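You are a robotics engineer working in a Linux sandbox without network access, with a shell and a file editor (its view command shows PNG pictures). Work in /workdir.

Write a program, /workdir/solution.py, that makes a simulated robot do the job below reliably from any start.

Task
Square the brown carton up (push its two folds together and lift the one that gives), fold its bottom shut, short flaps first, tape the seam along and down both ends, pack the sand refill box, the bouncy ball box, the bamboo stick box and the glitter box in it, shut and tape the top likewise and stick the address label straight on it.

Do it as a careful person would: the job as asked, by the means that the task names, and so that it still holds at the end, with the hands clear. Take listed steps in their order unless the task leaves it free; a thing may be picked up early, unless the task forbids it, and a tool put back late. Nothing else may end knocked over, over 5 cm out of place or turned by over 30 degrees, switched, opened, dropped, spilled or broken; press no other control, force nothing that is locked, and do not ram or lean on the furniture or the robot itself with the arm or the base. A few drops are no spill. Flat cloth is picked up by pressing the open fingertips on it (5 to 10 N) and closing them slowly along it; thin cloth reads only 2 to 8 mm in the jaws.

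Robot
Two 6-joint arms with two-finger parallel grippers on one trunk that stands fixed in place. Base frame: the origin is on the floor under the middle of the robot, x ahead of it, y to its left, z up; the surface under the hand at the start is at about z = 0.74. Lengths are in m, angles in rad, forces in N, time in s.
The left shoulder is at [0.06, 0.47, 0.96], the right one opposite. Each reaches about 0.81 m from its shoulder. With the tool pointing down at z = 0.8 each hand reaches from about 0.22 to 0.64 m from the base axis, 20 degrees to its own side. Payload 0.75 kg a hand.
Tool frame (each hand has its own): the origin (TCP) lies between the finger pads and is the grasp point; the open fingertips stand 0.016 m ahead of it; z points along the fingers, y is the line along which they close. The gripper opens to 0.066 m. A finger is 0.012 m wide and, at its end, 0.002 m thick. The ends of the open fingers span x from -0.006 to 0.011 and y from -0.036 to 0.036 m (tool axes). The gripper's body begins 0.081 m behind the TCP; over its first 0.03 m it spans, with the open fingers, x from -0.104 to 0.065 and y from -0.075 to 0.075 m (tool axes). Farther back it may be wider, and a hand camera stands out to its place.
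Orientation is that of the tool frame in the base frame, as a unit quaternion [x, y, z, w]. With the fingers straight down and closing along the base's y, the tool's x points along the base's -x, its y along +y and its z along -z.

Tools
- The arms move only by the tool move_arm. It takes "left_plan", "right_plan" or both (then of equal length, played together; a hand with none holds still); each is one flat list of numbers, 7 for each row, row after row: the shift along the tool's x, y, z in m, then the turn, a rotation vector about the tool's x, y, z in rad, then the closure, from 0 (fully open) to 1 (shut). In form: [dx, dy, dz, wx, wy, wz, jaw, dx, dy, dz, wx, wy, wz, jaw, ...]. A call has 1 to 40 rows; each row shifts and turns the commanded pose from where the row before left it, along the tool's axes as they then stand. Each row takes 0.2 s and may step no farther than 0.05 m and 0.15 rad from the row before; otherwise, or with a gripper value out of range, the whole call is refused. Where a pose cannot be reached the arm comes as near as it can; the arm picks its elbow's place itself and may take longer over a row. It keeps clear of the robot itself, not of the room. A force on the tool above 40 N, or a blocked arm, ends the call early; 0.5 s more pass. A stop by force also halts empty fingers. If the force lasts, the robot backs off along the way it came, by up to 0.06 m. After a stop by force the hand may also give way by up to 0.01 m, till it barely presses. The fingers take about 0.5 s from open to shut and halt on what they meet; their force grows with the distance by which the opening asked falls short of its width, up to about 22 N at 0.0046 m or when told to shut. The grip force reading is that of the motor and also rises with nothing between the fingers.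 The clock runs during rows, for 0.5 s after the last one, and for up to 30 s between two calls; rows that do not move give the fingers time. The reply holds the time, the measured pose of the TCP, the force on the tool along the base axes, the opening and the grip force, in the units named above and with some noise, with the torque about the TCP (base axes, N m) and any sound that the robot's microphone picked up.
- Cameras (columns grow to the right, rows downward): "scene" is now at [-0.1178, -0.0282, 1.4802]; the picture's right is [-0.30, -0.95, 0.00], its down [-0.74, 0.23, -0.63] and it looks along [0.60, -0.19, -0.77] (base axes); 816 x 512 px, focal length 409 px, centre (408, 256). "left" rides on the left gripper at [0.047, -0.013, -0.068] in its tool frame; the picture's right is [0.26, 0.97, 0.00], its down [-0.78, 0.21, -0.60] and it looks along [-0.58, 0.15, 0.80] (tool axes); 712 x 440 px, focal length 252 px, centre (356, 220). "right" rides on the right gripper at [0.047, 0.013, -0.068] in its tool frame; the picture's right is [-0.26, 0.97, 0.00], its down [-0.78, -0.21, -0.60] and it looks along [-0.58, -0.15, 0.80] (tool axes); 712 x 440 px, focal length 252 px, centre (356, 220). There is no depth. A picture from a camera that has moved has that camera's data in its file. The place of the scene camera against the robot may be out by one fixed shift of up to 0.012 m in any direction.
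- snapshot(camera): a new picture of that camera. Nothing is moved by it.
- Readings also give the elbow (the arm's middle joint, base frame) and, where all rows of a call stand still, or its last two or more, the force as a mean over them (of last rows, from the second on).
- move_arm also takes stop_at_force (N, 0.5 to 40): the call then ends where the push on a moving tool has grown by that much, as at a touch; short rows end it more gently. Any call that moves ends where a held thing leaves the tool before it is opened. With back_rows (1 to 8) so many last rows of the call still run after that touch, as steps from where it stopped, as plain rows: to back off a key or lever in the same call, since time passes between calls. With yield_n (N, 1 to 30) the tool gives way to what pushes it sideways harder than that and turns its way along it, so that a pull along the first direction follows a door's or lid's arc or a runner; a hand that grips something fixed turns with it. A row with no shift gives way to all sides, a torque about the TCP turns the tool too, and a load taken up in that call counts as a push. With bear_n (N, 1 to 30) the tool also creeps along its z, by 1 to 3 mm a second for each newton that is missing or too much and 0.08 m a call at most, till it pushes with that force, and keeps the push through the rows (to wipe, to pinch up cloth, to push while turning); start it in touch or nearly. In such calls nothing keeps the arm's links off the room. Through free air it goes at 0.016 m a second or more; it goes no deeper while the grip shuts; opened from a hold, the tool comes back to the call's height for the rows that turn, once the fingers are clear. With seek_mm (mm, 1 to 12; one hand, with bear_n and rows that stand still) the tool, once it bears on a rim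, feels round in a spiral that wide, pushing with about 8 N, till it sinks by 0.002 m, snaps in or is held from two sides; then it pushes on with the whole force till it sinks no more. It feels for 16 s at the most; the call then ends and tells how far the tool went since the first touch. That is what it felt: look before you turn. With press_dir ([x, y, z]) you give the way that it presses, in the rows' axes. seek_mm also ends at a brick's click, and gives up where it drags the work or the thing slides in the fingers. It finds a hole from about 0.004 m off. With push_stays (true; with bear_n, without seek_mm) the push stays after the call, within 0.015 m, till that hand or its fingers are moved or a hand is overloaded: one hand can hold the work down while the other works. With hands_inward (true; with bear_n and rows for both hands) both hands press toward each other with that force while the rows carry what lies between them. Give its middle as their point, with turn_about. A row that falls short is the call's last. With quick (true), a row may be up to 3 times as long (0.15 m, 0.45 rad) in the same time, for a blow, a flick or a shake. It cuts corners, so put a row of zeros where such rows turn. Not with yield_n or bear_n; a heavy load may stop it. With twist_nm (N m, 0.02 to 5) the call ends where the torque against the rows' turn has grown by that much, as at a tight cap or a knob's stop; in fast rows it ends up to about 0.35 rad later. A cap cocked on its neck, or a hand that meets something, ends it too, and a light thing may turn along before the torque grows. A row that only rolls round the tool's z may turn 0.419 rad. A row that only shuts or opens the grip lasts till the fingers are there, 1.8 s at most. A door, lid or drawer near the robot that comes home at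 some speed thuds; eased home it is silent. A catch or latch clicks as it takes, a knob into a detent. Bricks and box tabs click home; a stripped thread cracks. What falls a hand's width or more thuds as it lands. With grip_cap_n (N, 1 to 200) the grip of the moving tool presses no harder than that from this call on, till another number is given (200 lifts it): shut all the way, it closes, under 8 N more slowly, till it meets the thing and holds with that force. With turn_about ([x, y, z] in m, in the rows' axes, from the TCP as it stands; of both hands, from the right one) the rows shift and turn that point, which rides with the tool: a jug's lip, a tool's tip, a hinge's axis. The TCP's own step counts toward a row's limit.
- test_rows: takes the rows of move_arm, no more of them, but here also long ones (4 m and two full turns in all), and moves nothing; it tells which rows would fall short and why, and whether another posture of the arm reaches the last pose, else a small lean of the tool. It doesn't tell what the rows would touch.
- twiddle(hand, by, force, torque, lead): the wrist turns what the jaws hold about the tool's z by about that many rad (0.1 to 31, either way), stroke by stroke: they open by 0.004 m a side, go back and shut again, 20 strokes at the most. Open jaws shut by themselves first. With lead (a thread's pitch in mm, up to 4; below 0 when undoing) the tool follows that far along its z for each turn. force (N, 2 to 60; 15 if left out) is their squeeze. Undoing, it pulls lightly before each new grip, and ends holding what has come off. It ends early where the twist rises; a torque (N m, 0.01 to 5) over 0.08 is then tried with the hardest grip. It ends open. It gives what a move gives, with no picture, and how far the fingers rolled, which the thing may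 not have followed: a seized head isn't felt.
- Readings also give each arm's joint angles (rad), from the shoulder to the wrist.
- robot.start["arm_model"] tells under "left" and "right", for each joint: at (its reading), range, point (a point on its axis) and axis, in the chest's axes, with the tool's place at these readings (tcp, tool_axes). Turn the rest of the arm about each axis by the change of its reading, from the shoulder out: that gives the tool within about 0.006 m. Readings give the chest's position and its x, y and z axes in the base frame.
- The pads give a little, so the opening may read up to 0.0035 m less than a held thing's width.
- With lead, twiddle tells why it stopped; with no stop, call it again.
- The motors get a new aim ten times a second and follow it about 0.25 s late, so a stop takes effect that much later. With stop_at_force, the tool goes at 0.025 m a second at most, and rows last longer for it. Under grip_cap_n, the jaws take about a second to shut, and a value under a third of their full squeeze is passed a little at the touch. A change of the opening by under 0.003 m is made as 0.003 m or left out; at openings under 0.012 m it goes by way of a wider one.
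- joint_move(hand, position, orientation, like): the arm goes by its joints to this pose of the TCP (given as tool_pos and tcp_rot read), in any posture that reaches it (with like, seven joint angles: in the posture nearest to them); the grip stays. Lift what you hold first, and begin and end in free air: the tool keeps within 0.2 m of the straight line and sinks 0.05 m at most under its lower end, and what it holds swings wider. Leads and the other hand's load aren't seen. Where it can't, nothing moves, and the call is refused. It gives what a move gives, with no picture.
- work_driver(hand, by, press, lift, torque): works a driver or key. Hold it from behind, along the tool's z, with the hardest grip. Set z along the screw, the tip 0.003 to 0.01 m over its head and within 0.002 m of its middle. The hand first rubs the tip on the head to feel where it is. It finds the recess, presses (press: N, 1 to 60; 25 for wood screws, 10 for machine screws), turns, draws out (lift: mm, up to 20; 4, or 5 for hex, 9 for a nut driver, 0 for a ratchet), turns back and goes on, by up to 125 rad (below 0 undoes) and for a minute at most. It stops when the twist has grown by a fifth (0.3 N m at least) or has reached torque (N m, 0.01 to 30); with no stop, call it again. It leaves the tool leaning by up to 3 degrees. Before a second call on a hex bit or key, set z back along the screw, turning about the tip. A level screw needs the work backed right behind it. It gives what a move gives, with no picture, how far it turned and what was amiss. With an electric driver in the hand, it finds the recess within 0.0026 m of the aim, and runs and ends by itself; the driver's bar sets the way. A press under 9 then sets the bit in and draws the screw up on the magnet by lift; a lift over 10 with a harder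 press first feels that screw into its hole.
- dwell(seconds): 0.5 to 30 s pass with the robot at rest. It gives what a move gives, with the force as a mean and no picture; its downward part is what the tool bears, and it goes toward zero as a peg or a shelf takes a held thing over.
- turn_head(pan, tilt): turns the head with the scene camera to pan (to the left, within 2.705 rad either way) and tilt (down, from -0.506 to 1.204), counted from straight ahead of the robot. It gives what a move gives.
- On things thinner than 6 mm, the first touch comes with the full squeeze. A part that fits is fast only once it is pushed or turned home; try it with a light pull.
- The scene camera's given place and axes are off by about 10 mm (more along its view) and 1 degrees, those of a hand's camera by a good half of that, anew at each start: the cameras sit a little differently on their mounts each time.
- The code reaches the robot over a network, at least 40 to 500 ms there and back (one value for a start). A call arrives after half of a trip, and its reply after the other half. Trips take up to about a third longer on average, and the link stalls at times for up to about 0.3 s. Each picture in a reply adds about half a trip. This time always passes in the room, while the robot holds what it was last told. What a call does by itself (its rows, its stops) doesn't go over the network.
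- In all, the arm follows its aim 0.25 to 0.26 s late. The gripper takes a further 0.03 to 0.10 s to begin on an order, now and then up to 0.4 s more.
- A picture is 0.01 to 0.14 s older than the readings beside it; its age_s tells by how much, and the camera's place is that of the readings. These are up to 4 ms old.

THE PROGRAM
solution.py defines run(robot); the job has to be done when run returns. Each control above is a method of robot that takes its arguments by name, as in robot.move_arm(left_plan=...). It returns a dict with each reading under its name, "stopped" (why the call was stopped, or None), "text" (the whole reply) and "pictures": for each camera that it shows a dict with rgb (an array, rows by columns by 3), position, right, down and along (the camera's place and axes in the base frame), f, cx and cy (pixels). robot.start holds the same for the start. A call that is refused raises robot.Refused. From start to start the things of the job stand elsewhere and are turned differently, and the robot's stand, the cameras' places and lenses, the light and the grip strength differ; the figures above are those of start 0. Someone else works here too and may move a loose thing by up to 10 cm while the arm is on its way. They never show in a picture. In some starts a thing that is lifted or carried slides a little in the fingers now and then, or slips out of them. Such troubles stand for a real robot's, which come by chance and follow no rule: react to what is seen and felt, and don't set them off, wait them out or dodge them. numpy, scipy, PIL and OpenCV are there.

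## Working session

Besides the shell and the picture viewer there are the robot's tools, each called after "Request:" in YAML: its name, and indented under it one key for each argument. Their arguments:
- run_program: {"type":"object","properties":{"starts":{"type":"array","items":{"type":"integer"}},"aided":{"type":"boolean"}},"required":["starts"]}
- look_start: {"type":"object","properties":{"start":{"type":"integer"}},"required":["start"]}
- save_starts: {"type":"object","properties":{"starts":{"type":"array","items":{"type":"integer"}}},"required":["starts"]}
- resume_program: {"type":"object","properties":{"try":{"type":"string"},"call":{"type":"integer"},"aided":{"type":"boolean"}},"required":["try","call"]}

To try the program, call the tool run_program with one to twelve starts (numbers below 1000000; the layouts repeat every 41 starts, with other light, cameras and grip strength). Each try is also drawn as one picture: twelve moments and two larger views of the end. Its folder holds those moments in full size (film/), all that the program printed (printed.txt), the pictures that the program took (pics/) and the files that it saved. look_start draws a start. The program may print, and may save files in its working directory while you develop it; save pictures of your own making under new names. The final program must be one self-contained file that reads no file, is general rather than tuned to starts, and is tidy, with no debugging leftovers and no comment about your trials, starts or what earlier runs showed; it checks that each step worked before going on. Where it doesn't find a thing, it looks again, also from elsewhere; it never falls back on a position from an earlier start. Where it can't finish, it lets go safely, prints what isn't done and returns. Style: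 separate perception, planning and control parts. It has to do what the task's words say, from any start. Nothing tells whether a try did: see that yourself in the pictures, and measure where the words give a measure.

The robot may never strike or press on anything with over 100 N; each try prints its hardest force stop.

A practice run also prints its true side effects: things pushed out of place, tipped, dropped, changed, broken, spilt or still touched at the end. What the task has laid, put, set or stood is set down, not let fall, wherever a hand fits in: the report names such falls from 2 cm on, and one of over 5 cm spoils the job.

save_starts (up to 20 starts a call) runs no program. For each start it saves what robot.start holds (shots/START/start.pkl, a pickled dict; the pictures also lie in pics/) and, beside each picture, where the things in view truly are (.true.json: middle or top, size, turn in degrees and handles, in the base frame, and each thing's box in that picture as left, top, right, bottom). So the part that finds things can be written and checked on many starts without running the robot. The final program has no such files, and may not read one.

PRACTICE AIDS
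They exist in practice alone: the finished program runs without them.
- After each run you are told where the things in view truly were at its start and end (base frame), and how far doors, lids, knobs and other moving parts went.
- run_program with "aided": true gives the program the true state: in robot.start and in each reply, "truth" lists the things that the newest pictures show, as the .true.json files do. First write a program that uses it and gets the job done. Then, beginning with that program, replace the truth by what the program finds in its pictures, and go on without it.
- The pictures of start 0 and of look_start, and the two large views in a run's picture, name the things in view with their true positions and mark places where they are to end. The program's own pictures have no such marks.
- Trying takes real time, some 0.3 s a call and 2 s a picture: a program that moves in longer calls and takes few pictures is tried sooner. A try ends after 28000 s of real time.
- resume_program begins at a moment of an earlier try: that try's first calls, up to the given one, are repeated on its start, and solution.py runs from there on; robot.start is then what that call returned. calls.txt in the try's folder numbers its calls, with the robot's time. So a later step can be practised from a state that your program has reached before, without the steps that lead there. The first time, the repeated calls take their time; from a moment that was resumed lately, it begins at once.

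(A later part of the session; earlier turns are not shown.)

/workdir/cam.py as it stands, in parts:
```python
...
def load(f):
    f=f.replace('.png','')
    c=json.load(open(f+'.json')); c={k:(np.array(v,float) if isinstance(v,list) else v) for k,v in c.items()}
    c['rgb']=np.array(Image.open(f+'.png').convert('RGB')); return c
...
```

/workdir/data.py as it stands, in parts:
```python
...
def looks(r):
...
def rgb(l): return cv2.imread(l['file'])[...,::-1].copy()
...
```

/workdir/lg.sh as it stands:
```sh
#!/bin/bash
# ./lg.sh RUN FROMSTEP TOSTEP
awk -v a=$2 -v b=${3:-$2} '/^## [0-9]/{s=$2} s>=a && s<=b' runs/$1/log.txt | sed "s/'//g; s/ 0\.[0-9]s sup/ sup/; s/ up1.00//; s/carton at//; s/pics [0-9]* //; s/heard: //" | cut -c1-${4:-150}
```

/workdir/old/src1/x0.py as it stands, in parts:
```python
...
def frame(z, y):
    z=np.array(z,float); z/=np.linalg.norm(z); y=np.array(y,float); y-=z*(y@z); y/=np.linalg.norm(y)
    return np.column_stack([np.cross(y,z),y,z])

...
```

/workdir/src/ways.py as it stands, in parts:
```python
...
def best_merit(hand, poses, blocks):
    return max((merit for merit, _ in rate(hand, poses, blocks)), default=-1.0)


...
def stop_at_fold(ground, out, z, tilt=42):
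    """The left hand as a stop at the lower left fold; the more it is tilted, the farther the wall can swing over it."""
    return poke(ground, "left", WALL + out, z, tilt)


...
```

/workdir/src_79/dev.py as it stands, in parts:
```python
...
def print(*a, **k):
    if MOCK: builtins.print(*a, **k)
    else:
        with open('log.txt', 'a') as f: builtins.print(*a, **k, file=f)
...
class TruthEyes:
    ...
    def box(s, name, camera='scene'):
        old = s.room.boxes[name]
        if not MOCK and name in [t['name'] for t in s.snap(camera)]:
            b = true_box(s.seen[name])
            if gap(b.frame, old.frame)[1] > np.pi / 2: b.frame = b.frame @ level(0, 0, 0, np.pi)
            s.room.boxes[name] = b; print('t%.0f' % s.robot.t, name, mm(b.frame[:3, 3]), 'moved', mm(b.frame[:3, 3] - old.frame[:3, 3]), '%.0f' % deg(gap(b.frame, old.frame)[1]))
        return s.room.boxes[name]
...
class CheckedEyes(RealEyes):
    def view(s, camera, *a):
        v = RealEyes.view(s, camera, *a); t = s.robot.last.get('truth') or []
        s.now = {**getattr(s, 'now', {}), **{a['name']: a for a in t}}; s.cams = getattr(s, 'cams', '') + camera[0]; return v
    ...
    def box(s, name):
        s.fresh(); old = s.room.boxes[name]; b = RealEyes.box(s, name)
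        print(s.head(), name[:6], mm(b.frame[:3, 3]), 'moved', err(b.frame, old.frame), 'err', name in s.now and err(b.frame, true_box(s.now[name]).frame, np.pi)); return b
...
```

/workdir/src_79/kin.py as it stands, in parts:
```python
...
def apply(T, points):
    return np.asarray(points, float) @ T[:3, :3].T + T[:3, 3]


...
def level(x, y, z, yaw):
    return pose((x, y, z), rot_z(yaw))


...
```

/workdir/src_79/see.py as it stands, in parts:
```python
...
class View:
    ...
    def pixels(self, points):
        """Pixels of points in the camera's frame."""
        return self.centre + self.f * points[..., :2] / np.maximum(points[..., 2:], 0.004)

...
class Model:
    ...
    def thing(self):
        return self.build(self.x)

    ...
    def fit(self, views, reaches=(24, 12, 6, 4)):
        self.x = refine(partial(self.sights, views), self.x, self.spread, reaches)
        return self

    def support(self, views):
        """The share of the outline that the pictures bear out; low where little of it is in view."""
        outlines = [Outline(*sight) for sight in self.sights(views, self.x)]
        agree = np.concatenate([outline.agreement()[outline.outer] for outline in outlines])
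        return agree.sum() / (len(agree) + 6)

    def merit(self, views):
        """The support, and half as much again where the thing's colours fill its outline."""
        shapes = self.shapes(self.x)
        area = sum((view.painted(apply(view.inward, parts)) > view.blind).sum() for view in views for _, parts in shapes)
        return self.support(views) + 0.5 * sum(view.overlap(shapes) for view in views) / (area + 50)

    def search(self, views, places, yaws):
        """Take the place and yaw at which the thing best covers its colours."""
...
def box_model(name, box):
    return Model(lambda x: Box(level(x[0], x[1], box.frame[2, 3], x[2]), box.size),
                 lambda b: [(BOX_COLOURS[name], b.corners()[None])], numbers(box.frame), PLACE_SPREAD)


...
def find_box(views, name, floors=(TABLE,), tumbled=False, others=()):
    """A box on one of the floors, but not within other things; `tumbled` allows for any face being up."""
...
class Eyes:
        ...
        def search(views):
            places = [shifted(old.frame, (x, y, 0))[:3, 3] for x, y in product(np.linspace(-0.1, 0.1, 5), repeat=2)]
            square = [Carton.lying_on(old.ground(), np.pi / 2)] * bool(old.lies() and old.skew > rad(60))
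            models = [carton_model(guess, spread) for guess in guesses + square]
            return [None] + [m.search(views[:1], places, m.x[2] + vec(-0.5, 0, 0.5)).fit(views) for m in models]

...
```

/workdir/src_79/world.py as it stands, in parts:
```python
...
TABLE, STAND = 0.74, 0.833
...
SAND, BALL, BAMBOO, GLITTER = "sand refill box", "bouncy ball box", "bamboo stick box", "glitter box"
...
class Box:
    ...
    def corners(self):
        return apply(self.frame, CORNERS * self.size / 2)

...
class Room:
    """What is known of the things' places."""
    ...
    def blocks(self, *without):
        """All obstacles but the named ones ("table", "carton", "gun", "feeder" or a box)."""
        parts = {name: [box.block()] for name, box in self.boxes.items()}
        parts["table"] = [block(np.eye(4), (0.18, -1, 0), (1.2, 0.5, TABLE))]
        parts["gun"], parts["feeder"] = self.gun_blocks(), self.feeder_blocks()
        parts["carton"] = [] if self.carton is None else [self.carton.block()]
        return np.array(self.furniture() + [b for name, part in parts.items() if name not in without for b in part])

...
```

```bash
cd /workdir && sed -n 1,75p src/plan.py; grep -n "HAND_BALLS\|def arm_balls\|def ease" -A6 src/kin.py | head -70
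```

```text
# -------------------------------------------------- planning: ways of the arms

HAND_BALLS = np.array(
    [[0, s * y, z, r] for s in (1, -1) for y, z, r in ((0.033, 0.012, 0.004), (0.04, -0.03, 0.018), (0.055, -0.10, 0.024))]
    + [[0, 0, 0.012, 0.004], [0, 0, -0.105, 0.03], [0, 0, -0.15, 0.036], [0, 0, -0.2, 0.042],
       [0.05, 0, -0.08, 0.018], [-0.05, 0, -0.105, 0.022], [-0.082, 0, -0.11, 0.028]])
FINGERTIPS, HAND_BODY = [0, 3, 6], [2, 5, 7, 8, 9, 10, 11, 12]
SINGULAR = 0.22
STIFFNESS = vec(200, 200, 300, 60, 60, 20)


def arm_balls(hand, q, load=None):
    """Balls (x, y, z, radius) that cover the hand, what it holds, and the forearm."""
    T, elbow, wrist, _ = chain(hand, q)
    own = HAND_BALLS if load is None else np.vstack([HAND_BALLS, load])
    forearm = [[*(wrist + (elbow - wrist) * s), 0.04] for s in (0.25, 0.5, 0.75, 1)]
    return np.vstack([np.column_stack([apply(T, own[:, :3]), own[:, 3]]), forearm])


def distances(balls, blocks):
    """The distance of each ball from the nearest obstacle."""
    local = balls[:, :3] @ blocks[:, :3, :3].transpose(0, 2, 1) + blocks[:, None, :3, 3]
    out = np.abs(local) - blocks[:, None, 3, :3]
    return (np.linalg.norm(np.maximum(out, 0), axis=2) + np.minimum(out.max(axis=2), 0)).min(axis=0) - balls[:, 3]


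def clearance(points, blocks):
    points = np.reshape(points, (-1, 3))
    return distances(np.column_stack([points, np.zeros(len(points))]), blocks).min()


def separation(a, b):
    return (np.linalg.norm(a[:, None, :3] - b[None, :, :3], axis=2) - a[:, None, 3] - b[None, :, 3]).min()


def ease(way):
    """How well postures keep from the joints' ends, the straight wrist and the stretched elbow: 1 is ample."""
    q = np.atleast_2d(way)
    return min((q - JOINT_LOW).min() / 0.2, (JOINT_HIGH - q).min() / 0.2, (np.abs(q[:, 4]).min() - 0.15) / 0.2,
               (q[:, 2].min() - 0.5) / 0.5)


def follow(hand, poses, q):
    """Joint angles along a close run of poses, beginning at q; None if the arm cannot follow."""
    way = [q]
    for T in poses:
        q = inverse(hand, T, way[-1])
        if q is None or np.abs(q - way[-1]).max() > 0.8 or q[4] * way[-1][4] < 0:
            return None
        way.append(q)
    return way


def rate(hand, poses, blocks):
    """Merit (1 is ample, 0 is just possible) and first joint angles of each posture that can follow the poses."""
    if not all(postures(hand, T) for T in poses):
        return []
    run, found = through(poses, 0.04, 0.16), []
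    for q in postures(hand, poses[0]):
        way = follow(hand, run, q)
        if way is not None:
            balls = np.array([arm_balls(hand, q) for q in way])
            balls[:, FINGERTIPS, 3] -= 0.012
            over_table = (balls[:, HAND_BODY, 2] - balls[:, HAND_BODY, 3]).min() - TABLE
            found.append((min(ease(way), distances(balls.reshape(-1, 4), blocks).min() / 0.02, over_table / 0.012, 1.0), way[0]))
    return found


def choose(hand, options, blocks, near=None):
    """The best of the options (key, poses), listed by preference, as (merit, key, first joint angles)."""
    best, best_worth = (-np.inf, None, None), -np.inf
    for i, (key, poses) in enumerate(options):
        handicap = 0.5 * i / max(len(options), 8)
```

```bash
cd /workdir && cat > t_.py <<'EOF'
from u2 import *
D=pickle.load(open('runs/079_start14/states.pkl','rb'))
room=Room(); room.__dict__.update(pickle.loads(D[2]['state'])['room']); b=room.blocks('carton','table')
for g in (level(0.385,-0.08,TABLE,0), level(0.397,-0.073,TABLE,0), level(0.36,-0.15,TABLE,0.1), level(0.41,-0.06,TABLE,-0.2)):
    print([ (z,t,round(best_merit('left',[stop_at_fold(g,0,0.003),stop_at_fold(g,0,z,t)],b),2)) for z,t in ((0.003,42),(0.008,52),(0.008,55),(0.008,58),(0.012,55),(0.012,58),(0.016,58),(0.016,60),(0.02,62))])
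EOF
timeout 250 python3 t_.py
```

```text
[(0.003, 42, 1.0), (0.008, 52, 1.0), (0.008, 55, np.float64(0.75)), (0.008, 58, np.float64(0.3)), (0.012, 55, 1.0), (0.012, 58, np.float64(0.63)), (0.016, 58, np.float64(0.96)), (0.016, 60, np.float64(0.66)), (0.02, 62, np.float64(0.68))]
[(0.003, 42, np.float64(0.72)), (0.008, 52, np.float64(0.57)), (0.008, 55, np.float64(0.53)), (0.008, 58, np.float64(0.3)), (0.012, 55, np.float64(0.56)), (0.012, 58, np.float64(0.53)), (0.016, 58, np.float64(0.55)), (0.016, 60, np.float64(0.52)), (0.02, 62, np.float64(0.53))]
[(0.003, 42, 1.0), (0.008, 52, 1.0), (0.008, 55, np.float64(0.75)), (0.008, 58, np.float64(0.3)), (0.012, 55, 1.0), (0.012, 58, np.float64(0.63)), (0.016, 58, np.float64(0.96)), (0.016, 60, np.float64(0.66)), (0.02, 62, np.float64(0.68))]
[(0.003, 42, np.float64(-0.39)), (0.008, 52, np.float64(-0.84)), (0.008, 55, np.float64(-1.08)), (0.008, 58, np.float64(-1.28)), (0.012, 55, np.float64(-0.88)), (0.012, 58, np.float64(-1.12)), (0.016, 58, np.float64(-0.92)), (0.016, 60, np.float64(-1.09)), (0.02, 62, np.float64(-1.06))]
```

```bash
cd /workdir && ./lg.sh 079_start15 10 10 170 | head -50; sed -n 242,295p src/see.py; sed -n 348,380p src/see.py; cat data.py | head -30
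```

```text
## 10 pack the boxes: t694 call 336 real 1351
t702 sr sup0.69 sand r [-14 -55 851] moved [3 0 0]-0.5 err [4 -2 0]-1.5
t726 sr sand r shows True [1 2 -2]tilt 0
t726 sr sup0.91 [370 -88 793] yaw102 th90 fl[1 -23 -0 -27] err [1 4 -0]0.6 th1 [1 0 0 2] 
t737 sr sup0.86 bouncy [77 34 850] moved [-4 -1 0]-0.7 err [0 -0 0]0.3
t762 sr bouncy shows True [-1 1 -2]tilt 0
t762 sr sup0.92 [370 -89 793] yaw102 th90 fl[1 -23 -0 -30] err [1 4 -0]0.5 th1 [2 1 -0 -1] 
t769 sr sup0.77 bamboo [-29 37 870] moved [-12 2 22]0.4 err [-10 2 22]0.4
t772 sr sup0.61 bamboo [-31 34 870] moved [-2 -3 0]-14.0 err [-12 -1 22]-13.6
t776 sr sup0.61 bamboo [-31 34 870] moved [0 0 0]-1.8 err [-12 -1 22]-15.4
t790 s sup0.89 bamboo [-15 37 848] moved [17 3 -22]14.1 err [4 2 0]0.5
t797 sr sup0.59 bamboo [-31 39 870] moved [-16 2 22]-4.8 err [-12 4 22]-4.4
t800 sr sup0.58 bamboo [-31 34 870] moved [-0 -5 0]-11.2 err [-12 -1 22]-15.5
t815 s sup0.56 bamboo [-36 35 870] moved [-6 -4 0]-12.6 err [-17 -0 22]-17.0
t822 sr sup0.60 bamboo [-31 34 870] moved [5 -1 0]1.8 err [-12 -1 22]-15.3
t836 s sup0.89 bamboo [-15 37 848] moved [22 2 -22]17.4 err [4 2 0]0.4
t842 sr sup0.60 bamboo [-30 37 870] moved [-15 0 22]0.6 err [-11 2 22]1.1
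t846 sr sup0.61 bamboo [-31 34 870] moved [-1 -3 0]-14.9 err [-12 -1 22]-13.9
t849 sr sup0.65 bamboo [-31 34 870] moved [0 0 0]-1.7 err [-12 -1 22]-15.5
t864 s sup0.56 bamboo [-37 35 870] moved [-5 1 0]-5.6 err [-18 0 22]-19.4
!! TROUBLE t864 pack the boxes the bamboo stick box cannot be held []
t873 s sup0.96 [370 -89 793] yaw102 th90 fl[1 -23 -0 -30] err [1 4 -0]0.3 th1 [1 1 -0 -2] 
t873 sr sup0.82 gun moved [-1 -1 2]-0.1 err [6 2 2]0.2
t873 s sup0.89 bamboo [-15 37 848] moved [22 2 -22]19.8 err [4 2 0]0.4
t873 s sup0.84 glitte [87 -54 849] moved [6 1 0]-0.5 err [3 2 0]-0.5
t883 sr sup0.56 bamboo [-18 34 848] moved [-3 -3 0]0.4 err [1 -1 0]0.8
t907 sr bamboo shows True [-5 1 -2]tilt 0
t907 sr sup0.90 [369 -89 793] yaw102 th90 fl[1 -23 -0 -30] err [1 4 -0]0.6 th1 [1 1 0 2] 
t918 sr sup0.86 glitte [85 -56 849] moved [-3 -2 0]0.6 err [1 0 0]0.1
t942 sr glitte shows True [-2 4 -2]tilt 0
t942 sr sup0.93 [370 -89 793] yaw102 th90 fl[1 -23 -0 -30] err [1 4 -0]0.4 th1 [3 2 -0 -1] 
class Model:
    """A thing that is built from a few numbers; for a thing that lies loose the first three are its x, y and yaw."""

    def __init__(self, build, shapes_of, x, spread):
        self.build, self.shapes_of, self.x, self.spread = build, shapes_of, np.array(x, float), np.array(spread, float)

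    def thing(self):
        return self.build(self.x)

    def shapes(self, x):
        return self.shapes_of(self.build(x))

    def sights(self, views, x):
        shapes = self.shapes(x)
        return [(view, colour, apply(view.inward, parts)) for view in views for colour, parts in shapes]

    def fit(self, views, reaches=(24, 12, 6, 4)):
        self.x = refine(partial(self.sights, views), self.x, self.spread, reaches)
        return self

    def support(self, views):
        """The share of the outline that the pictures bear out; low where little of it is in view."""
        outlines = [Outline(*sight) for sight in self.sights(views, self.x)]
        agree = np.concatenate([outline.agreement()[outline.outer] for outline in outlines])
        return agree.sum() / (len(agree) + 6)

    def merit(self, views):
        """The support, and half as much again where the thing's colours fill its outline."""
        shapes = self.shapes(self.x)
        area = sum((view.painted(apply(view.inward, parts)) > view.blind).sum() for view in views for _, parts in shapes)
        return self.support(views) + 0.5 * sum(view.overlap(shapes) for view in views) / (area + 50)

    def search(self, views, places, yaws):
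        """Take the place and yaw at which the thing best covers its colours."""
        def score(x):
            shapes = self.shapes(x)
            return sum(view.overlap(shapes) * (1 if view.camera == "scene" else 0.1) for view in views)

        seeds = sorted((np.r_[place[:2], yaw, self.x[3:]] for place in places for yaw in yaws), key=score)[-2:]
        step = np.r_[0.012, 0.012, 0.12, np.zeros(len(self.x) - 3)]
        step[3:4] = 0.5 * self.spread[3:4]
        self.x = max((climb(score, seed, step) for seed in seeds), key=score)
        return self

    def scan(self, views, index, values, part):
        """Take the value of one number at which most of a part's outline meets edges."""
        def score(value):
            x = np.where(np.arange(len(self.x)) == index, value, self.x)
            outlines = [Outline(*sight, only=part) for sight in self.sights(views, x)]
            return sum((outline.agreement(0.005) - 0.5).sum() for outline in outlines)

        self.x[index] = max(values, key=lambda v: score(v) - ((v - self.x[index]) / self.spread[index]) ** 2)


def box_model(name, box):
    return Model(lambda x: Box(level(x[0], x[1], box.frame[2, 3], x[2]), box.size),
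                 lambda b: [(BOX_COLOURS[name], b.corners()[None])], numbers(box.frame), PLACE_SPREAD)


def carton_model(carton, skew_spread=0.04, flap_spread=4):
    def lying(x):
        return Carton.lying_on(level(x[0], x[1], TABLE, x[2]) @ pose(WIDE * np.cos(x[3]) * EY), x[3])

    def standing(x):
        return Carton(level(x[0], x[1], carton.frame[2, 3], x[2]), x[3], [x[4:], carton.flaps[1]])

    def shapes(c):
        return [("card", c.panels())]

    if carton.lies():
        return Model(lying, shapes, [*carton.frame[:2, 3], yaw_of(carton.ground()), carton.skew], (*PLACE_SPREAD, skew_spread))
    return Model(standing, shapes, [*numbers(carton.frame), carton.skew, *carton.flaps[0]],
                 np.r_[PLACE_SPREAD, skew_spread, np.ones(4) * flap_spread])


def found(views, model_for, colour, z, yaws, most=4, within=lambda place: True):
    """The best fit of a thing to any patch of its colour in the robot's reach, as (merit, model)."""
    best, places = (-np.inf, None), []
    for place in (view.on_plane(uv, z) for view in views for uv in view.blobs(colour)[:3 * most]):
        if -0.15 < place[0] < 0.74 and -0.74 < place[1] < 0.45 and within(place) and all(np.linalg.norm(place - p) > 0.03 for p in places):
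            places.append(place)
    for place in places[:most]:
        model = model_for().search(views, [place], yaws).fit(views, (10, 6, 4))
        best = max(best, (model.merit(views), model), key=lambda k: k[0])
    return best


import pickle,glob,os,numpy as np,cv2,solution
def looks(r):
    L=[]; f=open(f'runs/{r}/looks.pkl','rb')
    while True:
        try: L.append(pickle.load(f))
        except EOFError: break
    files=[p for p in sorted(glob.glob(f'runs/{r}/pics/*.png')) if not os.path.basename(p).startswith('000')]
    files=files[len(files)-len(L):]
    for l,p in zip(L,files): l['file']=p; assert l['camera'] in p,(l['camera'],p)
    S=solution; last={h:S.aside(np.array([0,0,0,0,1.,0])) for h in S.HANDS}
    for i,l in enumerate(L):
        if 'left_joint angles' in l['reading']: continue
        q=dict(last)
        for m in L[max(0,i-2):i+3]:
            h=m['camera']
            if h!='scene' and (m is l or (abs(m['n']-l['n'])<=2 and 'carton' in m['tag'] and 'carton' in l['tag'])):
                p=m['pic']; T=S.pose(p['position'],S.axes(p['along'],p['down']))@S.inv(CAM[h]); P=S.postures(h,T,-0.1)
                if P: q[h]=min(P,key=lambda a:abs(a[3])+abs(a[5])+9*(a[4]<0)*(m['step']==0))
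        for h in S.HANDS: l['reading'][h+'_joint angles']=np.insert(q[h]*S.JOINT_SIGN[h],2,0); l['reading'][h+'_opening']=0.066
    return L
CAM={h:solution.pose([0.047,-s*0.013,-0.068],solution.axes([-0.58,s*0.15,0.8],[-0.78,s*0.21,-0.6])) for h,s in (('left',1),('right',-1))}
def rgb(l): return cv2.imread(l['file'])[...,::-1].copy()
import json
def reading(l): return dict(l['reading'],pictures={l['camera']:dict(l['pic'],rgb=rgb(l))})
def view(l,cal=np.zeros(30),loads=None): return solution.View(l['camera'],reading(l),cal,loads or dict(left=None,right=None))
def truth(r,L=None):
    n=int(r.split('start')[1]); T={}
    if os.path.exists(f'shots/{n}'): T={t['name']:t for c in ('scene','left','right') for t in json.load(open(f'shots/{n}/pics/000_{c}.true.json'))['things']}
    for l in L or []:
        for t in l['reading'].get('truth') or []: T[t['name']]=t
```

```bash
cd /workdir && for s in 14 24; do ./lg.sh 079_start$s 6 6 170 | head -60 | grep -v "^ *t[0-9.]* *[rs]" ; done; ./lg.sh 079_start30 13 13 170 | head -50
```

```text
## 6 tape the bottom: t355 call 191 real 737
t394 gun in hand: tilt 38.1 at [46 -0 4] o22 f22 true tilt 39.5 (world 90) roller off [-1 3 4]
!! TROUBLE t468 tape the bottom the tape does not hold in one strip []
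t537 gun in hand: tilt 41.6 at [48 -0 2] o22 f22 true tilt 42.9 (world 92) roller off [-1 1 5]
## 6 tape the bottom: t338 call 221 real 786
t368 gun in hand: tilt 39.0 at [47 -0 4] o22 f27 true tilt 39.4 (world 89) roller off [-5 3 1]
!! TROUBLE t435 tape the bottom the tape does not hold in one strip []
t495 gun in hand: tilt 38.7 at [49 -0 1] o22 f27 true tilt 38.6 (world 88) roller off [-5 -0 2]
## 13 tape the top: t694 call 428 real 1486
t698 slr sup0.73 [383 -111 792] yaw126 th89 fl[86 49 87 36] err [-5 0 -0]0.2 th1 [1 -0 -0 -2] 
t707 slr sup0.79 [380 -118 792] yaw129 th89 fl[86 49 87 36] err [-4 0 -0]0.4 th1 [1 3 1 -1] 
t716 sr sup0.85 gun moved [0 -0 -0]0.0 err [0 -1 -0]0.9
t740 sl sup0.85 [380 -118 792] yaw129 th89 fl[86 49 87 36] err [-5 1 -0]-0.0 th2 [-2 2 -2 0] 
t740 gun in hand: tilt 38.4 at [49 -0 3] o22 f21 true tilt 39.0 (world 88) roller off [-4 -0 -3]
t749 roll [-150 -33] [-63 0 0] at [-146 7 -42] sh0 defl [4 7 -16] [-23 3 59] 0
t750 roll [-126 -42] [-63 0 0] at [-124 4 -45] sh0 defl [5 8 -15] [-22 3 59] 0
   t751.0 rip
t751 roll [-116 -42] [-63 10 0] at [-112 4 -35] sh0 defl [-11 3 -12] [-18 4 53] 1
t752 roll [-116 -29] [-63 10 0] at [-111 4 -32] sh0 defl [-10 6 -18] [-18 4 53] 0
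   t753.4 rip
t753 roll [-116 -16] [-63 10 0] at [-109 1 -16] sh0 defl [-9 5 -17] [-18 4 53] 1
   t754.6 rip
t755 roll [-116 -2] [-63 10 0] at [-109 1 -3] sh0 defl [-8 6 -18] [-18 4 53] 1
t756 roll [-116 -2] [-63 3 0] at [-111 -4 -2] sh0 defl [2 6 -14] [-21 3 57] 0
t759 roll [-100 19] [-10 0 0] at [-103 -4 20] sh2 defl [1 6 -11] [-22 2 59] 0
t760 roll [-92 19] [-3 0 0] at [-93 -2 20] sh2 defl [1 6 -11] [-22 3 59] 0
   t762.5 rip, rip
t762 roll [-45 14] [2 0 -8] at [-49 5 12] sh2 defl [-0 -1 4] [-22 3 59] 2
   t777.9 rip
t778 roll [0 14] [8 0 -8] at [-4 -2 13] sh2 defl [-1 -3 4] [-5 -0 22] 1
   t779.7 rip
t780 roll [48 14] [15 0 -8] at [48 -1 13] sh2 defl [-3 -1 4] [-5 -0 22] 1
   t781.5 rip
t782 roll [92 14] [23 0 -8] at [94 -2 14] sh2 defl [-4 -3 5] [-5 -0 22] 1
t786 roll [126 -4] [62 0 0] at [129 -1 -7] sh2 defl [1 5 -15] [-11 1 40] 0
t787 roll [116 -4] [62 -9 0] at [104 3 1] sh2 defl [10 5 -17] [-13 0 44] 0
t788 roll [116 -17] [62 -9 0] at [103 0 -12] sh2 defl [10 3 -13] [-13 0 44] 0
   t789.3 rip
t789 roll [116 -30] [62 -9 0] at [103 0 -27] sh2 defl [10 4 -12] [-13 1 44] 1
t790 roll [116 -39] [62 -9 0] at [103 1 -37] sh2 defl [10 4 -11] [-12 1 44] 0
   t792.4 snap, rip
t792 roll [116 -4] [62 -2 0] at [113 -2 -13] sh2 defl [2 6 -16] [-12 0 41] 1
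   t793.7 snap, rip
t794 roll [116 -4] [62 -12 0] at [98 3 -3] sh2 defl [12 5 -20] [-14 0 45] 1
t795 roll [116 -17] [62 -12 0] at [98 -0 -10] sh2 defl [12 3 -13] [-14 1 45] 0
   t796.1 rip, snap, rip
t796 roll [116 -30] [62 -12 0] at [98 -0 -29] sh2 defl [12 3 -14] [-14 1 45] 2
t797 roll [116 -39] [62 -12 0] at [98 0 -38] sh2 defl [12 3 -14] [-13 1 45] 0
   t801.5 snap
t802 roll [170 80] [30 0 0] at [173 -3 71] sh2 defl [3 6 -14] [-11 -0 40] 0
t804 sl sup0.76 [376 -118 792] yaw129 th89 fl[90 90 90 90] err [-3 1 0]0.4 th1 [0 -2 0 -8] 
!! TROUBLE t804 tape the top the tape does not hold in one strip []
t826 sr sup0.86 gun moved [0 -2 1]1.2 err [0 -1 0]0.5
t835 s sup0.90 [376 -118 792] yaw129 th89 fl[90 90 90 90] err [-5 0 -0]0.3 th1 [-6 -5 -0 -6] 
t835 s sup0.93 gun moved [-2 3 -0]-0.5 err [-1 2 0]-0.0
t839 sr sup0.86 gun moved [1 -2 -0]0.4 err [-0 -1 -0]0.3
t864 sl sup0.89 [376 -118 792] yaw129 th89 fl[90 90 90 90] err [-5 1 0]0.2 th2 [-7 -1 -0 -6] 
t864 gun in hand: tilt 38.2 at [50 -0 4] o22 f21 true tilt 38.7 (world 88) roller off [-5 -0 -3]
```

```bash
cd /workdir && for s in 14 24; do ./lg.sh 079_start$s 6 6 130 | grep -A22 "roll \[92 14\]" | head -50; echo; done; echo ====; for s in 15 22 25 27 28 30; do echo $s; ./lg.sh 079_start$s 6 13 130 | awk '/roll \[126 -4\]/{p=1} /roll \[170/{p=0; print "--"} p' | sed 's/defl.*\] \([0-9]\)$/\1/' | tr '\n' ' ' | sed 's/t[0-9.]* //g; s/roll //g; s/  */ /g; s/sh-*[0-9] //g' | sed 's/-- /\n/g'; done
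```

```text
t439 roll [92 14] [23 0 -8] at [93 0 14] sh2 defl [-5 -4 16] [-4 2 23] 1
t444 roll [126 -4] [62 0 0] at [132 -2 -11] sh2 defl [4 2 -8] [-7 2 42] 0
t445 roll [116 -4] [62 -9 0] at [103 3 1] sh2 defl [11 2 -9] [-8 2 44] 0
t447 roll [116 -17] [62 -9 0] at [101 0 -13] sh2 defl [10 0 -7] [-8 2 44] 0
t448 roll [116 -30] [62 -9 0] at [101 1 -29] sh2 defl [10 1 -7] [-8 2 44] 0
t450 roll [116 -47] [62 -9 0] at [101 -0 -48] sh2 defl [10 1 -8] [-8 2 44] 0
t452 roll [116 -4] [62 -2 0] at [113 -2 -10] sh2 defl [4 2 -8] [-8 3 42] 0
   t453.8 rip
t454 roll [116 -4] [62 -12 0] at [98 4 -1] sh2 defl [13 2 -12] [-11 2 45] 1
t455 roll [116 -17] [62 -12 0] at [97 -0 -13] sh2 defl [13 1 -9] [-11 2 45] 0
t457 roll [116 -30] [62 -12 0] at [97 0 -30] sh2 defl [13 1 -10] [-10 3 45] 0
t458 roll [116 -47] [62 -12 0] at [97 1 -47] sh2 defl [13 1 -10] [-10 3 45] 0
t461 roll [116 -4] [62 -2 0] at [111 -4 -11] sh2 defl [3 2 -8] [-9 4 42] 0
   t464.9 snap
t465 roll [170 80] [30 0 0] at [173 -2 81] sh2 defl [5 2 -2] [-8 4 42] 0
t468 sl sup0.79 [371 -121 861] yaw130 th89 fl[90 90 90 90] err [5 5 -1]0.2 th1 [-0 -2 0 -1] 
!! TROUBLE t468 tape the bottom the tape does not hold in one strip []
t491 sr sup0.86 gun moved [2 -10 -3]14.7 err [11 3 -1]1.2
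t501 s sup0.91 [371 -122 861] yaw130 th89 fl[90 90 90 90] err [6 4 -1]0.4 th-0 [-0 -3 -7 -1] 
t501 s sup0.93 gun moved [-1 1 1]-0.6 err [10 5 0]0.6
t501 s sup0.90 sand r [-11 -56 851] moved [6 -1 0]-0.1 err [7 -0 0]0.9
t501 s sup0.90 bouncy [-17 33 850] moved [0 -2 0]0.8 err [5 0 0]0.8
t501 s sup0.84 bamboo [91 -58 848] moved [10 -3 0]0.8 err [12 0 0]0.8
--
t585 roll [92 14] [23 0 -8] at [92 0 13] sh3 defl [-6 -6 14] [-4 3 23] 1
t589 roll [126 -4] [62 0 0] at [131 -2 -10] sh3 defl [3 1 -8] [-8 5 41] 0
t591 roll [116 -4] [62 -9 0] at [104 5 1] sh3 defl [10 3 -9] [-9 4 44] 0
t592 roll [116 -17] [62 -9 0] at [103 1 -14] sh3 defl [10 1 -8] [-9 5 44] 0
t594 roll [116 -30] [62 -9 0] at [103 -0 -28] sh3 defl [10 1 -7] [-9 5 44] 0
t595 roll [116 -47] [62 -9 0] at [103 0 -46] sh3 defl [10 1 -7] [-8 5 44] 0
t598 roll [116 -4] [62 -2 0] at [113 -3 -11] sh3 defl [3 2 -9] [-8 6 42] 0
   t599.1 rip
t599 roll [116 -4] [62 -12 0] at [100 3 -2] sh3 defl [13 1 -14] [-9 5 45] 1
t600 roll [116 -17] [62 -12 0] at [100 1 -13] sh3 defl [13 1 -10] [-9 5 45] 0
   t601.9 rip
t602 roll [116 -30] [62 -12 0] at [100 0 -27] sh3 defl [14 0 -9] [-8 6 45] 1
t603 roll [116 -47] [62 -12 0] at [100 0 -45] sh3 defl [14 0 -8] [-8 6 45] 0
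t606 roll [116 -4] [62 -2 0] at [112 -3 -12] sh3 defl [2 2 -8] [-8 7 42] 0
   t610.1 snap
t610 roll [170 80] [30 0 0] at [172 -3 80] sh3 defl [3 2 -3] [-8 6 42] 0
t613 sl sup0.76 [370 -120 861] yaw130 th89 fl[90 90 90 90] err [4 5 -1]0.2 th0 [-0 -7 -0 -7] 

t409 roll [92 14] [23 0 -8] at [91 -1 12] sh0 defl [-6 -1 5] [-5 -1 23] 1
t414 roll [126 -4] [62 0 0] at [131 -1 -7] sh0 defl [3 6 -13] [-9 1 40] 0
   t414.9 rip
t415 roll [116 -4] [62 -9 0] at [105 2 8] sh0 defl [13 2 -9] [-10 2 43] 1
t416 roll [116 -17] [62 -9 0] at [106 -7 5] sh0 defl [14 -5 8] [-10 2 43] 0
t417 roll [116 -30] [62 -9 0] at [114 -6 -9] sh0 defl [22 -9 20] [-9 4 43] 0
t419 roll [116 -47] [62 -9 0] at [114 -6 -26] sh0 defl [22 -13 31] [-9 5 43] 0
   t421.0 rip
t421 roll [116 -4] [62 -2 0] at [111 11 -36] sh0 defl [2 5 -16] [-8 2 41] 1
   t422.4 rip
t422 roll [116 -4] [62 -12 0] at [93 10 -10] sh0 defl [8 4 -19] [-11 2 44] 1
t424 roll [116 -17] [62 -12 0] at [93 2 -14] sh0 defl [9 3 -14] [-11 2 44] 0
t425 roll [116 -30] [62 -12 0] at [93 2 -28] sh0 defl [8 3 -13] [-10 2 44] 0
t426 roll [116 -47] [62 -12 0] at [93 1 -47] sh0 defl [9 4 -14] [-10 2 44] 0
t429 roll [116 -4] [62 -2 0] at [112 -5 -16] sh0 defl [2 5 -16] [-8 2 41] 0
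   t432.5 snap
t432 roll [170 80] [30 0 0] at [175 -3 76] sh0 defl [6 6 -13] [-8 2 40] 0
t435 sl sup0.68 [378 -122 861] yaw142 th88 fl[90 90 90 90] err [-2 2 -1]0.6 th-0 [-3 -8 -0 -6] 
!! TROUBLE t435 tape the bottom the tape does not hold in one strip []
t457 sr sup0.88 gun moved [2 -9 -1]14.6 err [2 3 0]1.1
t465 s sup0.92 [378 -123 861] yaw142 th88 fl[90 90 90 90] err [-2 4 -1]0.0 th-1 [-3 -6 -5 -5] 
t465 s sup0.93 gun moved [-3 2 -0]-0.6 err [-1 5 0]0.5
t465 s sup0.90 sand r [-14 -55 851] moved [3 -0 0]-0.1 err [1 5 0]-0.1
--
t537 roll [92 14] [23 0 -8] at [94 -2 12] sh0 defl [-6 -4 3] [-4 1 23] 1
t541 roll [126 -4] [62 0 0] at [133 -7 -0] sh0 defl [4 -2 -8] [-8 3 41] 0
t542 roll [116 -4] [62 -9 0] at [106 -0 9] sh0 defl [14 -5 -6] [-9 4 44] 0
t543 roll [116 -17] [62 -9 0] at [108 -7 6] sh0 defl [16 -12 12] [-9 4 44] 0
t545 roll [116 -30] [62 -9 0] at [114 -7 -12] sh0 defl [22 -17 22] [-8 5 44] 0
t546 roll [116 -47] [62 -9 0] at [114 -6 -25] sh0 defl [21 -20 32] [-8 6 44] 0
t548 roll [116 -4] [62 -2 0] at [113 10 -32] sh0 defl [4 -2 -12] [-9 2 42] 0
   t549.7 rip
t550 roll [116 -4] [62 -12 0] at [96 11 -9] sh0 defl [10 -3 -16] [-10 4 45] 1
   t550.9 rip
t551 roll [116 -17] [62 -12 0] at [96 4 -14] sh0 defl [10 -3 -11] [-9 4 45] 1
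t552 roll [116 -30] [62 -12 0] at [96 0 -29] sh0 defl [11 -4 -10] [-9 5 45] 0
t554 roll [116 -47] [62 -12 0] at [95 1 -47] sh0 defl [10 -4 -11] [-9 5 45] 0
t556 roll [116 -4] [62 -2 0] at [112 -4 -14] sh0 defl [2 -0 -11] [-7 4 42] 0
   t559.8 snap
t560 roll [170 80] [30 0 0] at [171 -3 77] sh0 defl [1 -1 -8] [-8 4 42] 0
t563 sl sup0.73 [383 -127 861] yaw144 th88 fl[90 90 90 90] err [-2 4 -1]0.2 th0 [-0 -3 -0 -1] 

====
15
[126 -4] [62 0 0] a[134 -4 -7] 0 rip [116 -4] [62 -9 0] a[109 6 -1] 1 rip [116 -17] [62 -9 0] a[107 2 -15] 1 rip [116 -30] [62 -9 0] a[107 1 -30] 1 [116 -47] [62 -9 0] a[107 -0 -47] 0 snap 
[126 -4] [62 0 0] a[129 -6 -7] 0 rip [116 -4] [62 -9 0] a[110 0 -1] 1 rip [116 -17] [62 -9 0] a[107 0 -13] 1 [116 -30] [62 -9 0] a[107 0 -28] 0 rip [116 -39] [62 -9 0] a[106 0 -37] 1 snap, rip, snap 
22
[126 -4] [62 0 0] a[132 -5 -4] 0 rip [116 -4] [62 -9 0] a[105 3 3] 1 [116 -17] [62 -9 0] a[105 1 -12] 0 rip [116 -30] [62 -9 0] a[105 1 -30] 1 rip [116 -47] [62 -9 0] a[105 -1 -47] 1 snap 
[126 -4] [62 0 0] a[128 -3 -8] 0 rip [116 -4] [62 -9 0] a[107 4 1] 1 rip [116 -17] [62 -9 0] a[106 -0 -14] 1 [116 -30] [62 -9 0] a[105 -0 -27] 0 rip [116 -39] [62 -9 0] a[105 -0 -38] 1 snap, rip, snap 
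25
[126 -4] [62 0 0] a[133 -3 -4] 0 rip [116 -4] [62 -9 0] a[105 1 10] 1 [116 -17] [62 -9 0] a[108 -5 7] 0 [116 -30] [62 -9 0] a[115 -6 -9] 0 [116 -47] [62 -9 0] a[114 -6 -19] 0 [116 -4] [62 -2 0] a[115 9 -32] 0 rip [116 -4] [62 -12 0] a[100 9 -10] 1 rip [116 -17] [62 -12 0] a[99 2 -15] 1 rip [116 -30] [62 -12 0] a[100 0 -30] 1 [116 -47] [62 -12 0] a[100 1 -46] 0 snap 
[126 -4] [62 0 0] a[130 -1 -10] 0 rip [116 -4] [62 -9 0] a[105 2 9] 1 [116 -17] [62 -9 0] a[107 -4 5] 0 [116 -30] [62 -9 0] a[114 -4 -10] 0 [116 -39] [62 -9 0] a[116 -7 -18] 0 [116 -4] [62 -2 0] a[113 9 -37] 0 rip [116 -4] [62 -12 0] a[103 9 -14] 1 [116 -17] [62 -12 0] a[102 3 -17] 0 rip [116 -30] [62 -12 0] a[102 1 -30] 1 [116 -39] [62 -12 0] a[102 0 -38] 0 [116 -4] [62 -2 0] a[112 -5 -14] 0 snap 
27
[126 -4] [62 0 0] a[133 -3 -1] 0 rip STOP stopped in row 4 (righhand): the force on the tool passed its limia40 N (the readings are from after the [116 -4] [62 -9 0] a[103 6 -7] 1 [116 -17] [62 -9 0] a[103 -0 -11] 0 rip [116 -30] [62 -9 0] a[102 -1 -28] 1 [116 -47] [62 -9 0] a[102 -0 -45] 0 [116 -4] [62 -2 0] a[111 -2 -11] 0 rip [116 -4] [62 -12 0] a[100 2 -2] 1 [116 -17] [62 -12 0] a[99 1 -10] 0 rip [116 -30] [62 -12 0] a[99 1 -28] 1 [116 -47] [62 -12 0] a[99 -0 -47] 0 snap 
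[126 -4] [62 0 0] a[130 -3 -7] 0 rip [116 -4] [62 -9 0] a[106 4 1] 1 rip [116 -17] [62 -9 0] a[104 -0 -11] 1 rip [116 -30] [62 -9 0] a[103 -0 -27] 1 snap, rip [116 -39] [62 -9 0] a[102 1 -41] 1 snap 
28
[126 -4] [62 0 0] a[131 -3 -3] 0 rip [116 -4] [62 -9 0] a[108 3 -1] 1 rip [116 -17] [62 -9 0] a[108 1 -13] 1 [116 -30] [62 -9 0] a[107 -1 -28] 0 rip [116 -47] [62 -9 0] a[107 -0 -47] 1 snap 
[126 -4] [62 0 0] a[131 -6 -1] 0 rip [116 -4] [62 -9 0] a[107 4 -2] 1 rip [116 -17] [62 -9 0] a[107 1 -14] 1 [116 -30] [62 -9 0] a[106 0 -27] 0 rip [116 -39] [62 -9 0] a[106 -0 -37] 1 snap, rip, snap 
30
[126 -4] [62 0 0] a[133 -2 -9] 0 rip [116 -4] [62 -9 0] a[103 4 -0] 1 [116 -17] [62 -9 0] a[103 1 -11] 0 rip [116 -30] [62 -9 0] a[102 1 -29] 1 [116 -47] [62 -9 0] a[102 1 -47] 0 [116 -4] [62 -2 0] a[110 -2 -13] 0 rip [116 -4] [62 -12 0] a[99 3 -3] 1 [116 -17] [62 -12 0] a[99 1 -9] 0 rip [116 -30] [62 -12 0] a[99 1 -29] 1 [116 -47] [62 -12 0] a[99 -1 -45] 0 snap 
[126 -4] [62 0 0] a[129 -1 -7] 0 [116 -4] [62 -9 0] a[104 3 1] 0 [116 -17] [62 -9 0] a[103 0 -12] 0 rip [116 -30] [62 -9 0] a[103 0 -27] 1 [116 -39] [62 -9 0] a[103 1 -37] 0 snap, rip [116 -4] [62 -2 0] a[113 -2 -13] 1 snap, rip [116 -4] [62 -12 0] a[98 3 -3] 1 [116 -17] [62 -12 0] a[98 -0 -10] 0 rip, snap, rip [116 -30] [62 -12 0] a[98 -0 -29] 2 [116 -39] [62 -12 0] a[98 0 -38] 0 snap 
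[126 -4] [62 0 0] a[123 -4 -5] 0 [116 -4] [62 -9 0] a[101 2 1] 0 [116 -17] [62 -9 0] a[101 -1 -11] 0 [116 -30] [62 -9 0] a[101 -0 -29] 0 [116 -39] [62 -9 0] a[101 1 -39] 0 [116 -4] [62 -2 0] a[110 -2 -12] 0 rip [116 -4] [62 -12 0] a[97 3 -2] 1 [116 -17] [62 -12 0] a[97 1 -11] 0 rip [116 -30] [62 -12 0] a[97 0 -27] 1 snap, rip [116 -39] [62 -12 0] a[97 0 -39] 1 snap 
```

```bash
cd /workdir && cat > t_.py <<'EOF'
from u2 import *
L=looks('079_start15'); D=pickle.load(open('runs/079_start15/states.pkl','rb')); d=pickle.loads(D[10]['state']); cal=d['eyes']['calibration']
ls=[l for l in L if l['step']==10 and 'box' in l['tag']]
l0=[l for l in ls if abs(l['reading']['t']-769)<2]
V=[view(l,cal) for l in l0]; box=l0[0]['room']['boxes'][BAMBOO]; print(box.frame[:3,3],box.size,[l['file'] for l in l0])
m=box_model(BAMBOO,box).fit(V); print('exp',m.x,m.support(V),[m.support([v]) for v in V],m.merit(V))
mt,t=find_box(V,BAMBOO,(TABLE,STAND),True); print('tumb',t.x,t.thing().size,t.support(V),[t.support([v]) for v in V],mt)
mt,u=find_box(V,BAMBOO,(TABLE,STAND),False); print('upright',u.x,u.support(V),mt)
out=[]
for v,l in zip(V,l0):
    im=rgb(l)
    for mod,c in ((m,(0,255,0)),(t,(255,0,0))):
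        uv=v.pixels(apply(v.inward,mod.thing().corners()))
        cv2.polylines(im,[cv2.convexHull(uv.astype(np.int32))],True,c,1)
    c=uv.mean(0).astype(int); x0,y0=np.clip(c[0]-110,0,im.shape[1]-220),np.clip(c[1]-100,0,im.shape[0]-200)
    out.append(cv2.resize(im[y0:y0+200,x0:x0+220],None,fx=2,fy=2))
cv2.imwrite('v/a.png',np.hstack(out)[...,::-1])
EOF
timeout 250 python3 t_.py
```

```text
[-0.017  0.035  0.848] [0.074 0.044 0.03 ] ['runs/079_start15/pics/411_scene.png', 'runs/079_start15/pics/412_right.png']
exp [-0.019  0.033  3.153] 0.40298507462686567 [np.float64(0.0), np.float64(0.6136363636363636)] 0.7524898979679667
tumb [-0.029  0.037  0.007] [0.044 0.03  0.074] 0.7692307692307693 [np.float64(0.6), np.float64(0.7)] 1.1349505063744265
upright [-0.019  0.033  3.154] 0.417910447761194 0.767227468551372
```

View /workdir/v/a.png

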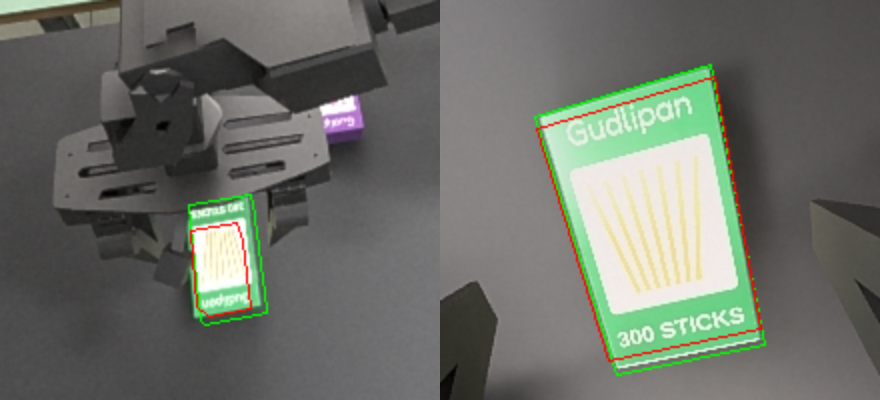

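```bash
cd /workdir && grep -n "def gun_at" -B8 -A14 src/ways.py && cat > t_.py <<'EOF'
import glob,re
for f in sorted(glob.glob('runs/07[5-9]_start*/log.txt')):
    L=open(f).read().splitlines(); g=None; step=0
    for i,l in enumerate(L):
        if l.startswith('## '): step=l.split()[1]
        m=re.search(r'gun in hand: tilt (\S+) at \[(.*?)\] o(\d+) f(\d+)(.*)',l)
        if m: g=(m[2],m[4],m[5].split('off')[-1])
        if 'roll [126 -4]' in l and g:
            R=[]
            for k in L[i:i+16]:
                m=re.search(r'roll \[(.*?)\] \[(.*?)\] at \[(.*?)\] sh(\S+) defl \[(.*?)\] \[(.*?)\] (\d)',k)
                if m: R.append(m)
            R=R[:5]
            if len(R)==5: print(f[5:16].replace('_start',' '),step,'f',g[1],'off',g[2],'sh',R[0][4],'x',R[3][3].split()[0],'dfree',R[0][5].split()[0],'d',R[3][5].split()[0],'zland',R[1][3].split()[2],'rips',''.join(r[7] for r in R[1:]))
EOF
python3 t_.py | sort -k4,4n
```

```text
392-
393-TAPE_FROM, TAPE_DOWN, CLIMB = -0.042, -0.047, -63  # where the strip begins and ends below the rim; the gun's pitch on the first wall
394-SECOND_TAPE_DOWN = -0.039  # the top's strip ends where the bottom's comes up the wall
395-ON_WALL, ON_TOP = WALL + ROLLER_RADIUS, BOARD / 2 + ROLLER_RADIUS
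396-TAPE_KEYS = [(-0.15, -0.025, CLIMB), (-ON_WALL, TAPE_FROM, CLIMB), (-ON_WALL, 0, CLIMB), (-0.09, ON_TOP, 0), (0.02, ON_TOP, 10),
397-             (0.095, ON_TOP, 22), (0.128, 0.012, 62), (ON_WALL, TAPE_DOWN, 62), (0.15, TAPE_DOWN, 40), (0.17, 0.08, 30)]
398-
399-
400:def gun_at(rim, x, z, pitch, y=0.0):
401-    """The gun's frame with its roller at (x, y, z) over the seam, tipped along the seam by `pitch`."""
402-    c, s = np.cos(rad(pitch)), np.sin(rad(pitch))
403-    ahead, side = -EZ * c - EX * s, EZ * s - EX * c
404-    return rim @ at((x, y, z), np.column_stack([ahead, side, cross(ahead, side)]), ROLLER)
405-
406-
407-def taping_run(rim, grip):
408-    return [gun_at(rim, *key) @ grip for key in TAPE_KEYS]
409-
410-
411-def gun_lifting(gun, yaw, roll, pitch):
412-    """The gun's frames as it is stood up on its roller, which keeps its weight from twisting it in the fingers."""
413-    pinch, frames = apply(gun, GUN_PINCH), []
414-    for s in np.linspace(0, 1, 8):
078 12 13 f 32 off  [-4 0 -2] sh 3 x 89 dfree 1 d -5 zland 11 rips 1010
078 12 13 f 32 off  [-4 2 -2] sh 2 x 114 dfree 1 d 20 zland 6 rips 1000
078 12 6 f 32 off  [-4 2 -2] sh 1 x 114 dfree 3 d 21 zland 7 rips 0000
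078 13 13 f 22 off  [-5 4 -4] sh 2 x 103 dfree 2 d 11 zland -1 rips 1111
078 13 6 f 22 off  [-5 1 -1] sh 2 x 104 dfree 3 d 11 zland -0 rips 1010
078 16 13 f 33 off  [-1 -3 -7] sh 1 x 106 dfree 6 d 17 zland -2 rips 1111
078 16 6 f 33 off  [-1 -3 -8] sh 0 x 110 dfree 2 d 17 zland -2 rips 1101
078 17 13 f 33 off  [0 -0 -6] sh 1 x 90 dfree -8 d -13 zland 11 rips 0010
078 17 6 f 33 off  [1 1 -9] sh -1 x 89 dfree -5 d -12 zland 12 rips 1010
078 18 13 f 29 off  [-5 5 3] sh 1 x 109 dfree -6 d 8 zland 5 rips 1101
078 18 6 f 29 off  [-5 6 5] sh 0 x 115 dfree 2 d 21 zland 7 rips 1000
078 19 13 f 33 off  [2 -0 1] sh 1 x 110 dfree 0 d 16 zland 3 rips 1110
078 19 6 f 33 off  [3 -0 2] sh 0 x 112 dfree 2 d 18 zland -1 rips 1110
078 23 13 f 33 off  [-3 6 -5] sh 2 x 87 dfree -3 d -9 zland 12 rips 1100
078 23 6 f 33 off  [-2 5 -5] sh 1 x 87 dfree 2 d -7 zland 11 rips 1101
078 28 13 f 33 off  [-4 3 -4] sh 1 x 108 dfree -6 d 9 zland -14 rips 2011
078 28 6 f 33 off  [-3 4 -2] sh 1 x 89 dfree -4 d -9 zland 9 rips 1101
079 14 13 f 22 off  [-2 4 6] sh 2 x 103 dfree -1 d 8 zland -1 rips 1011
079 14 6 f 22 off  [-1 1 5] sh 3 x 103 dfree 3 d 10 zland 1 rips 0000
079 14 6 f 22 off  [-1 3 4] sh 2 x 101 dfree 4 d 10 zland 1 rips 0000
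079 15 13 f 33 off  [-2 3 4] sh 2 x 107 dfree 4 d 16 zland -1 rips 1101
079 15 6 f 33 off  [-2 2 6] sh 0 x 107 dfree 4 d 15 zland -1 rips 1110
079 22 13 f 26 off  [-3 1 -11] sh 2 x 105 dfree -1 d 9 zland 1 rips 1101
079 22 6 f 26 off  [-3 2 -11] sh -0 x 105 dfree -3 d 5 zland 3 rips 1011
079 24 13 f 27 off  [-5 3 -0] sh 1 x 107 dfree 2 d 13 zland 0 rips 1011
079 24 6 f 27 off  [-5 -0 2] sh 0 x 114 dfree 4 d 22 zland 9 rips 0000
079 24 6 f 27 off  [-5 3 1] sh 0 x 114 dfree 3 d 22 zland 8 rips 1000
079 25 13 f 33 off  [-5 2 -1] sh 2 x 114 dfree -3 d 16 zland 9 rips 1000
079 25 6 f 33 off  [-4 1 2] sh 0 x 115 dfree 1 d 21 zland 10 rips 1000
079 27 13 f 24 off  [-4 4 -1] sh 3 x 103 dfree -0 d 8 zland 1 rips 1111
079 27 6 f 24 off  [-4 4 -0] sh 2 x 102 dfree 3 d 9 zland -7 rips 1010
079 28 13 f 33 off  [-3 3 -1] sh 2 x 106 dfree 4 d 16 zland -2 rips 1101
079 28 6 f 33 off  [-3 4 -1] sh 2 x 107 dfree 4 d 17 zland -1 rips 1101
079 30 13 f 21 off  [-4 -0 -3] sh 2 x 103 dfree 1 d 10 zland 1 rips 0010
079 30 13 f 21 off  [-5 -0 -3] sh 4 x 101 dfree 2 d 11 zland 1 rips 0000
079 30 6 f 21 off  [-4 2 -3] sh 5 x 102 dfree 4 d 10 zland -0 rips 1010
```

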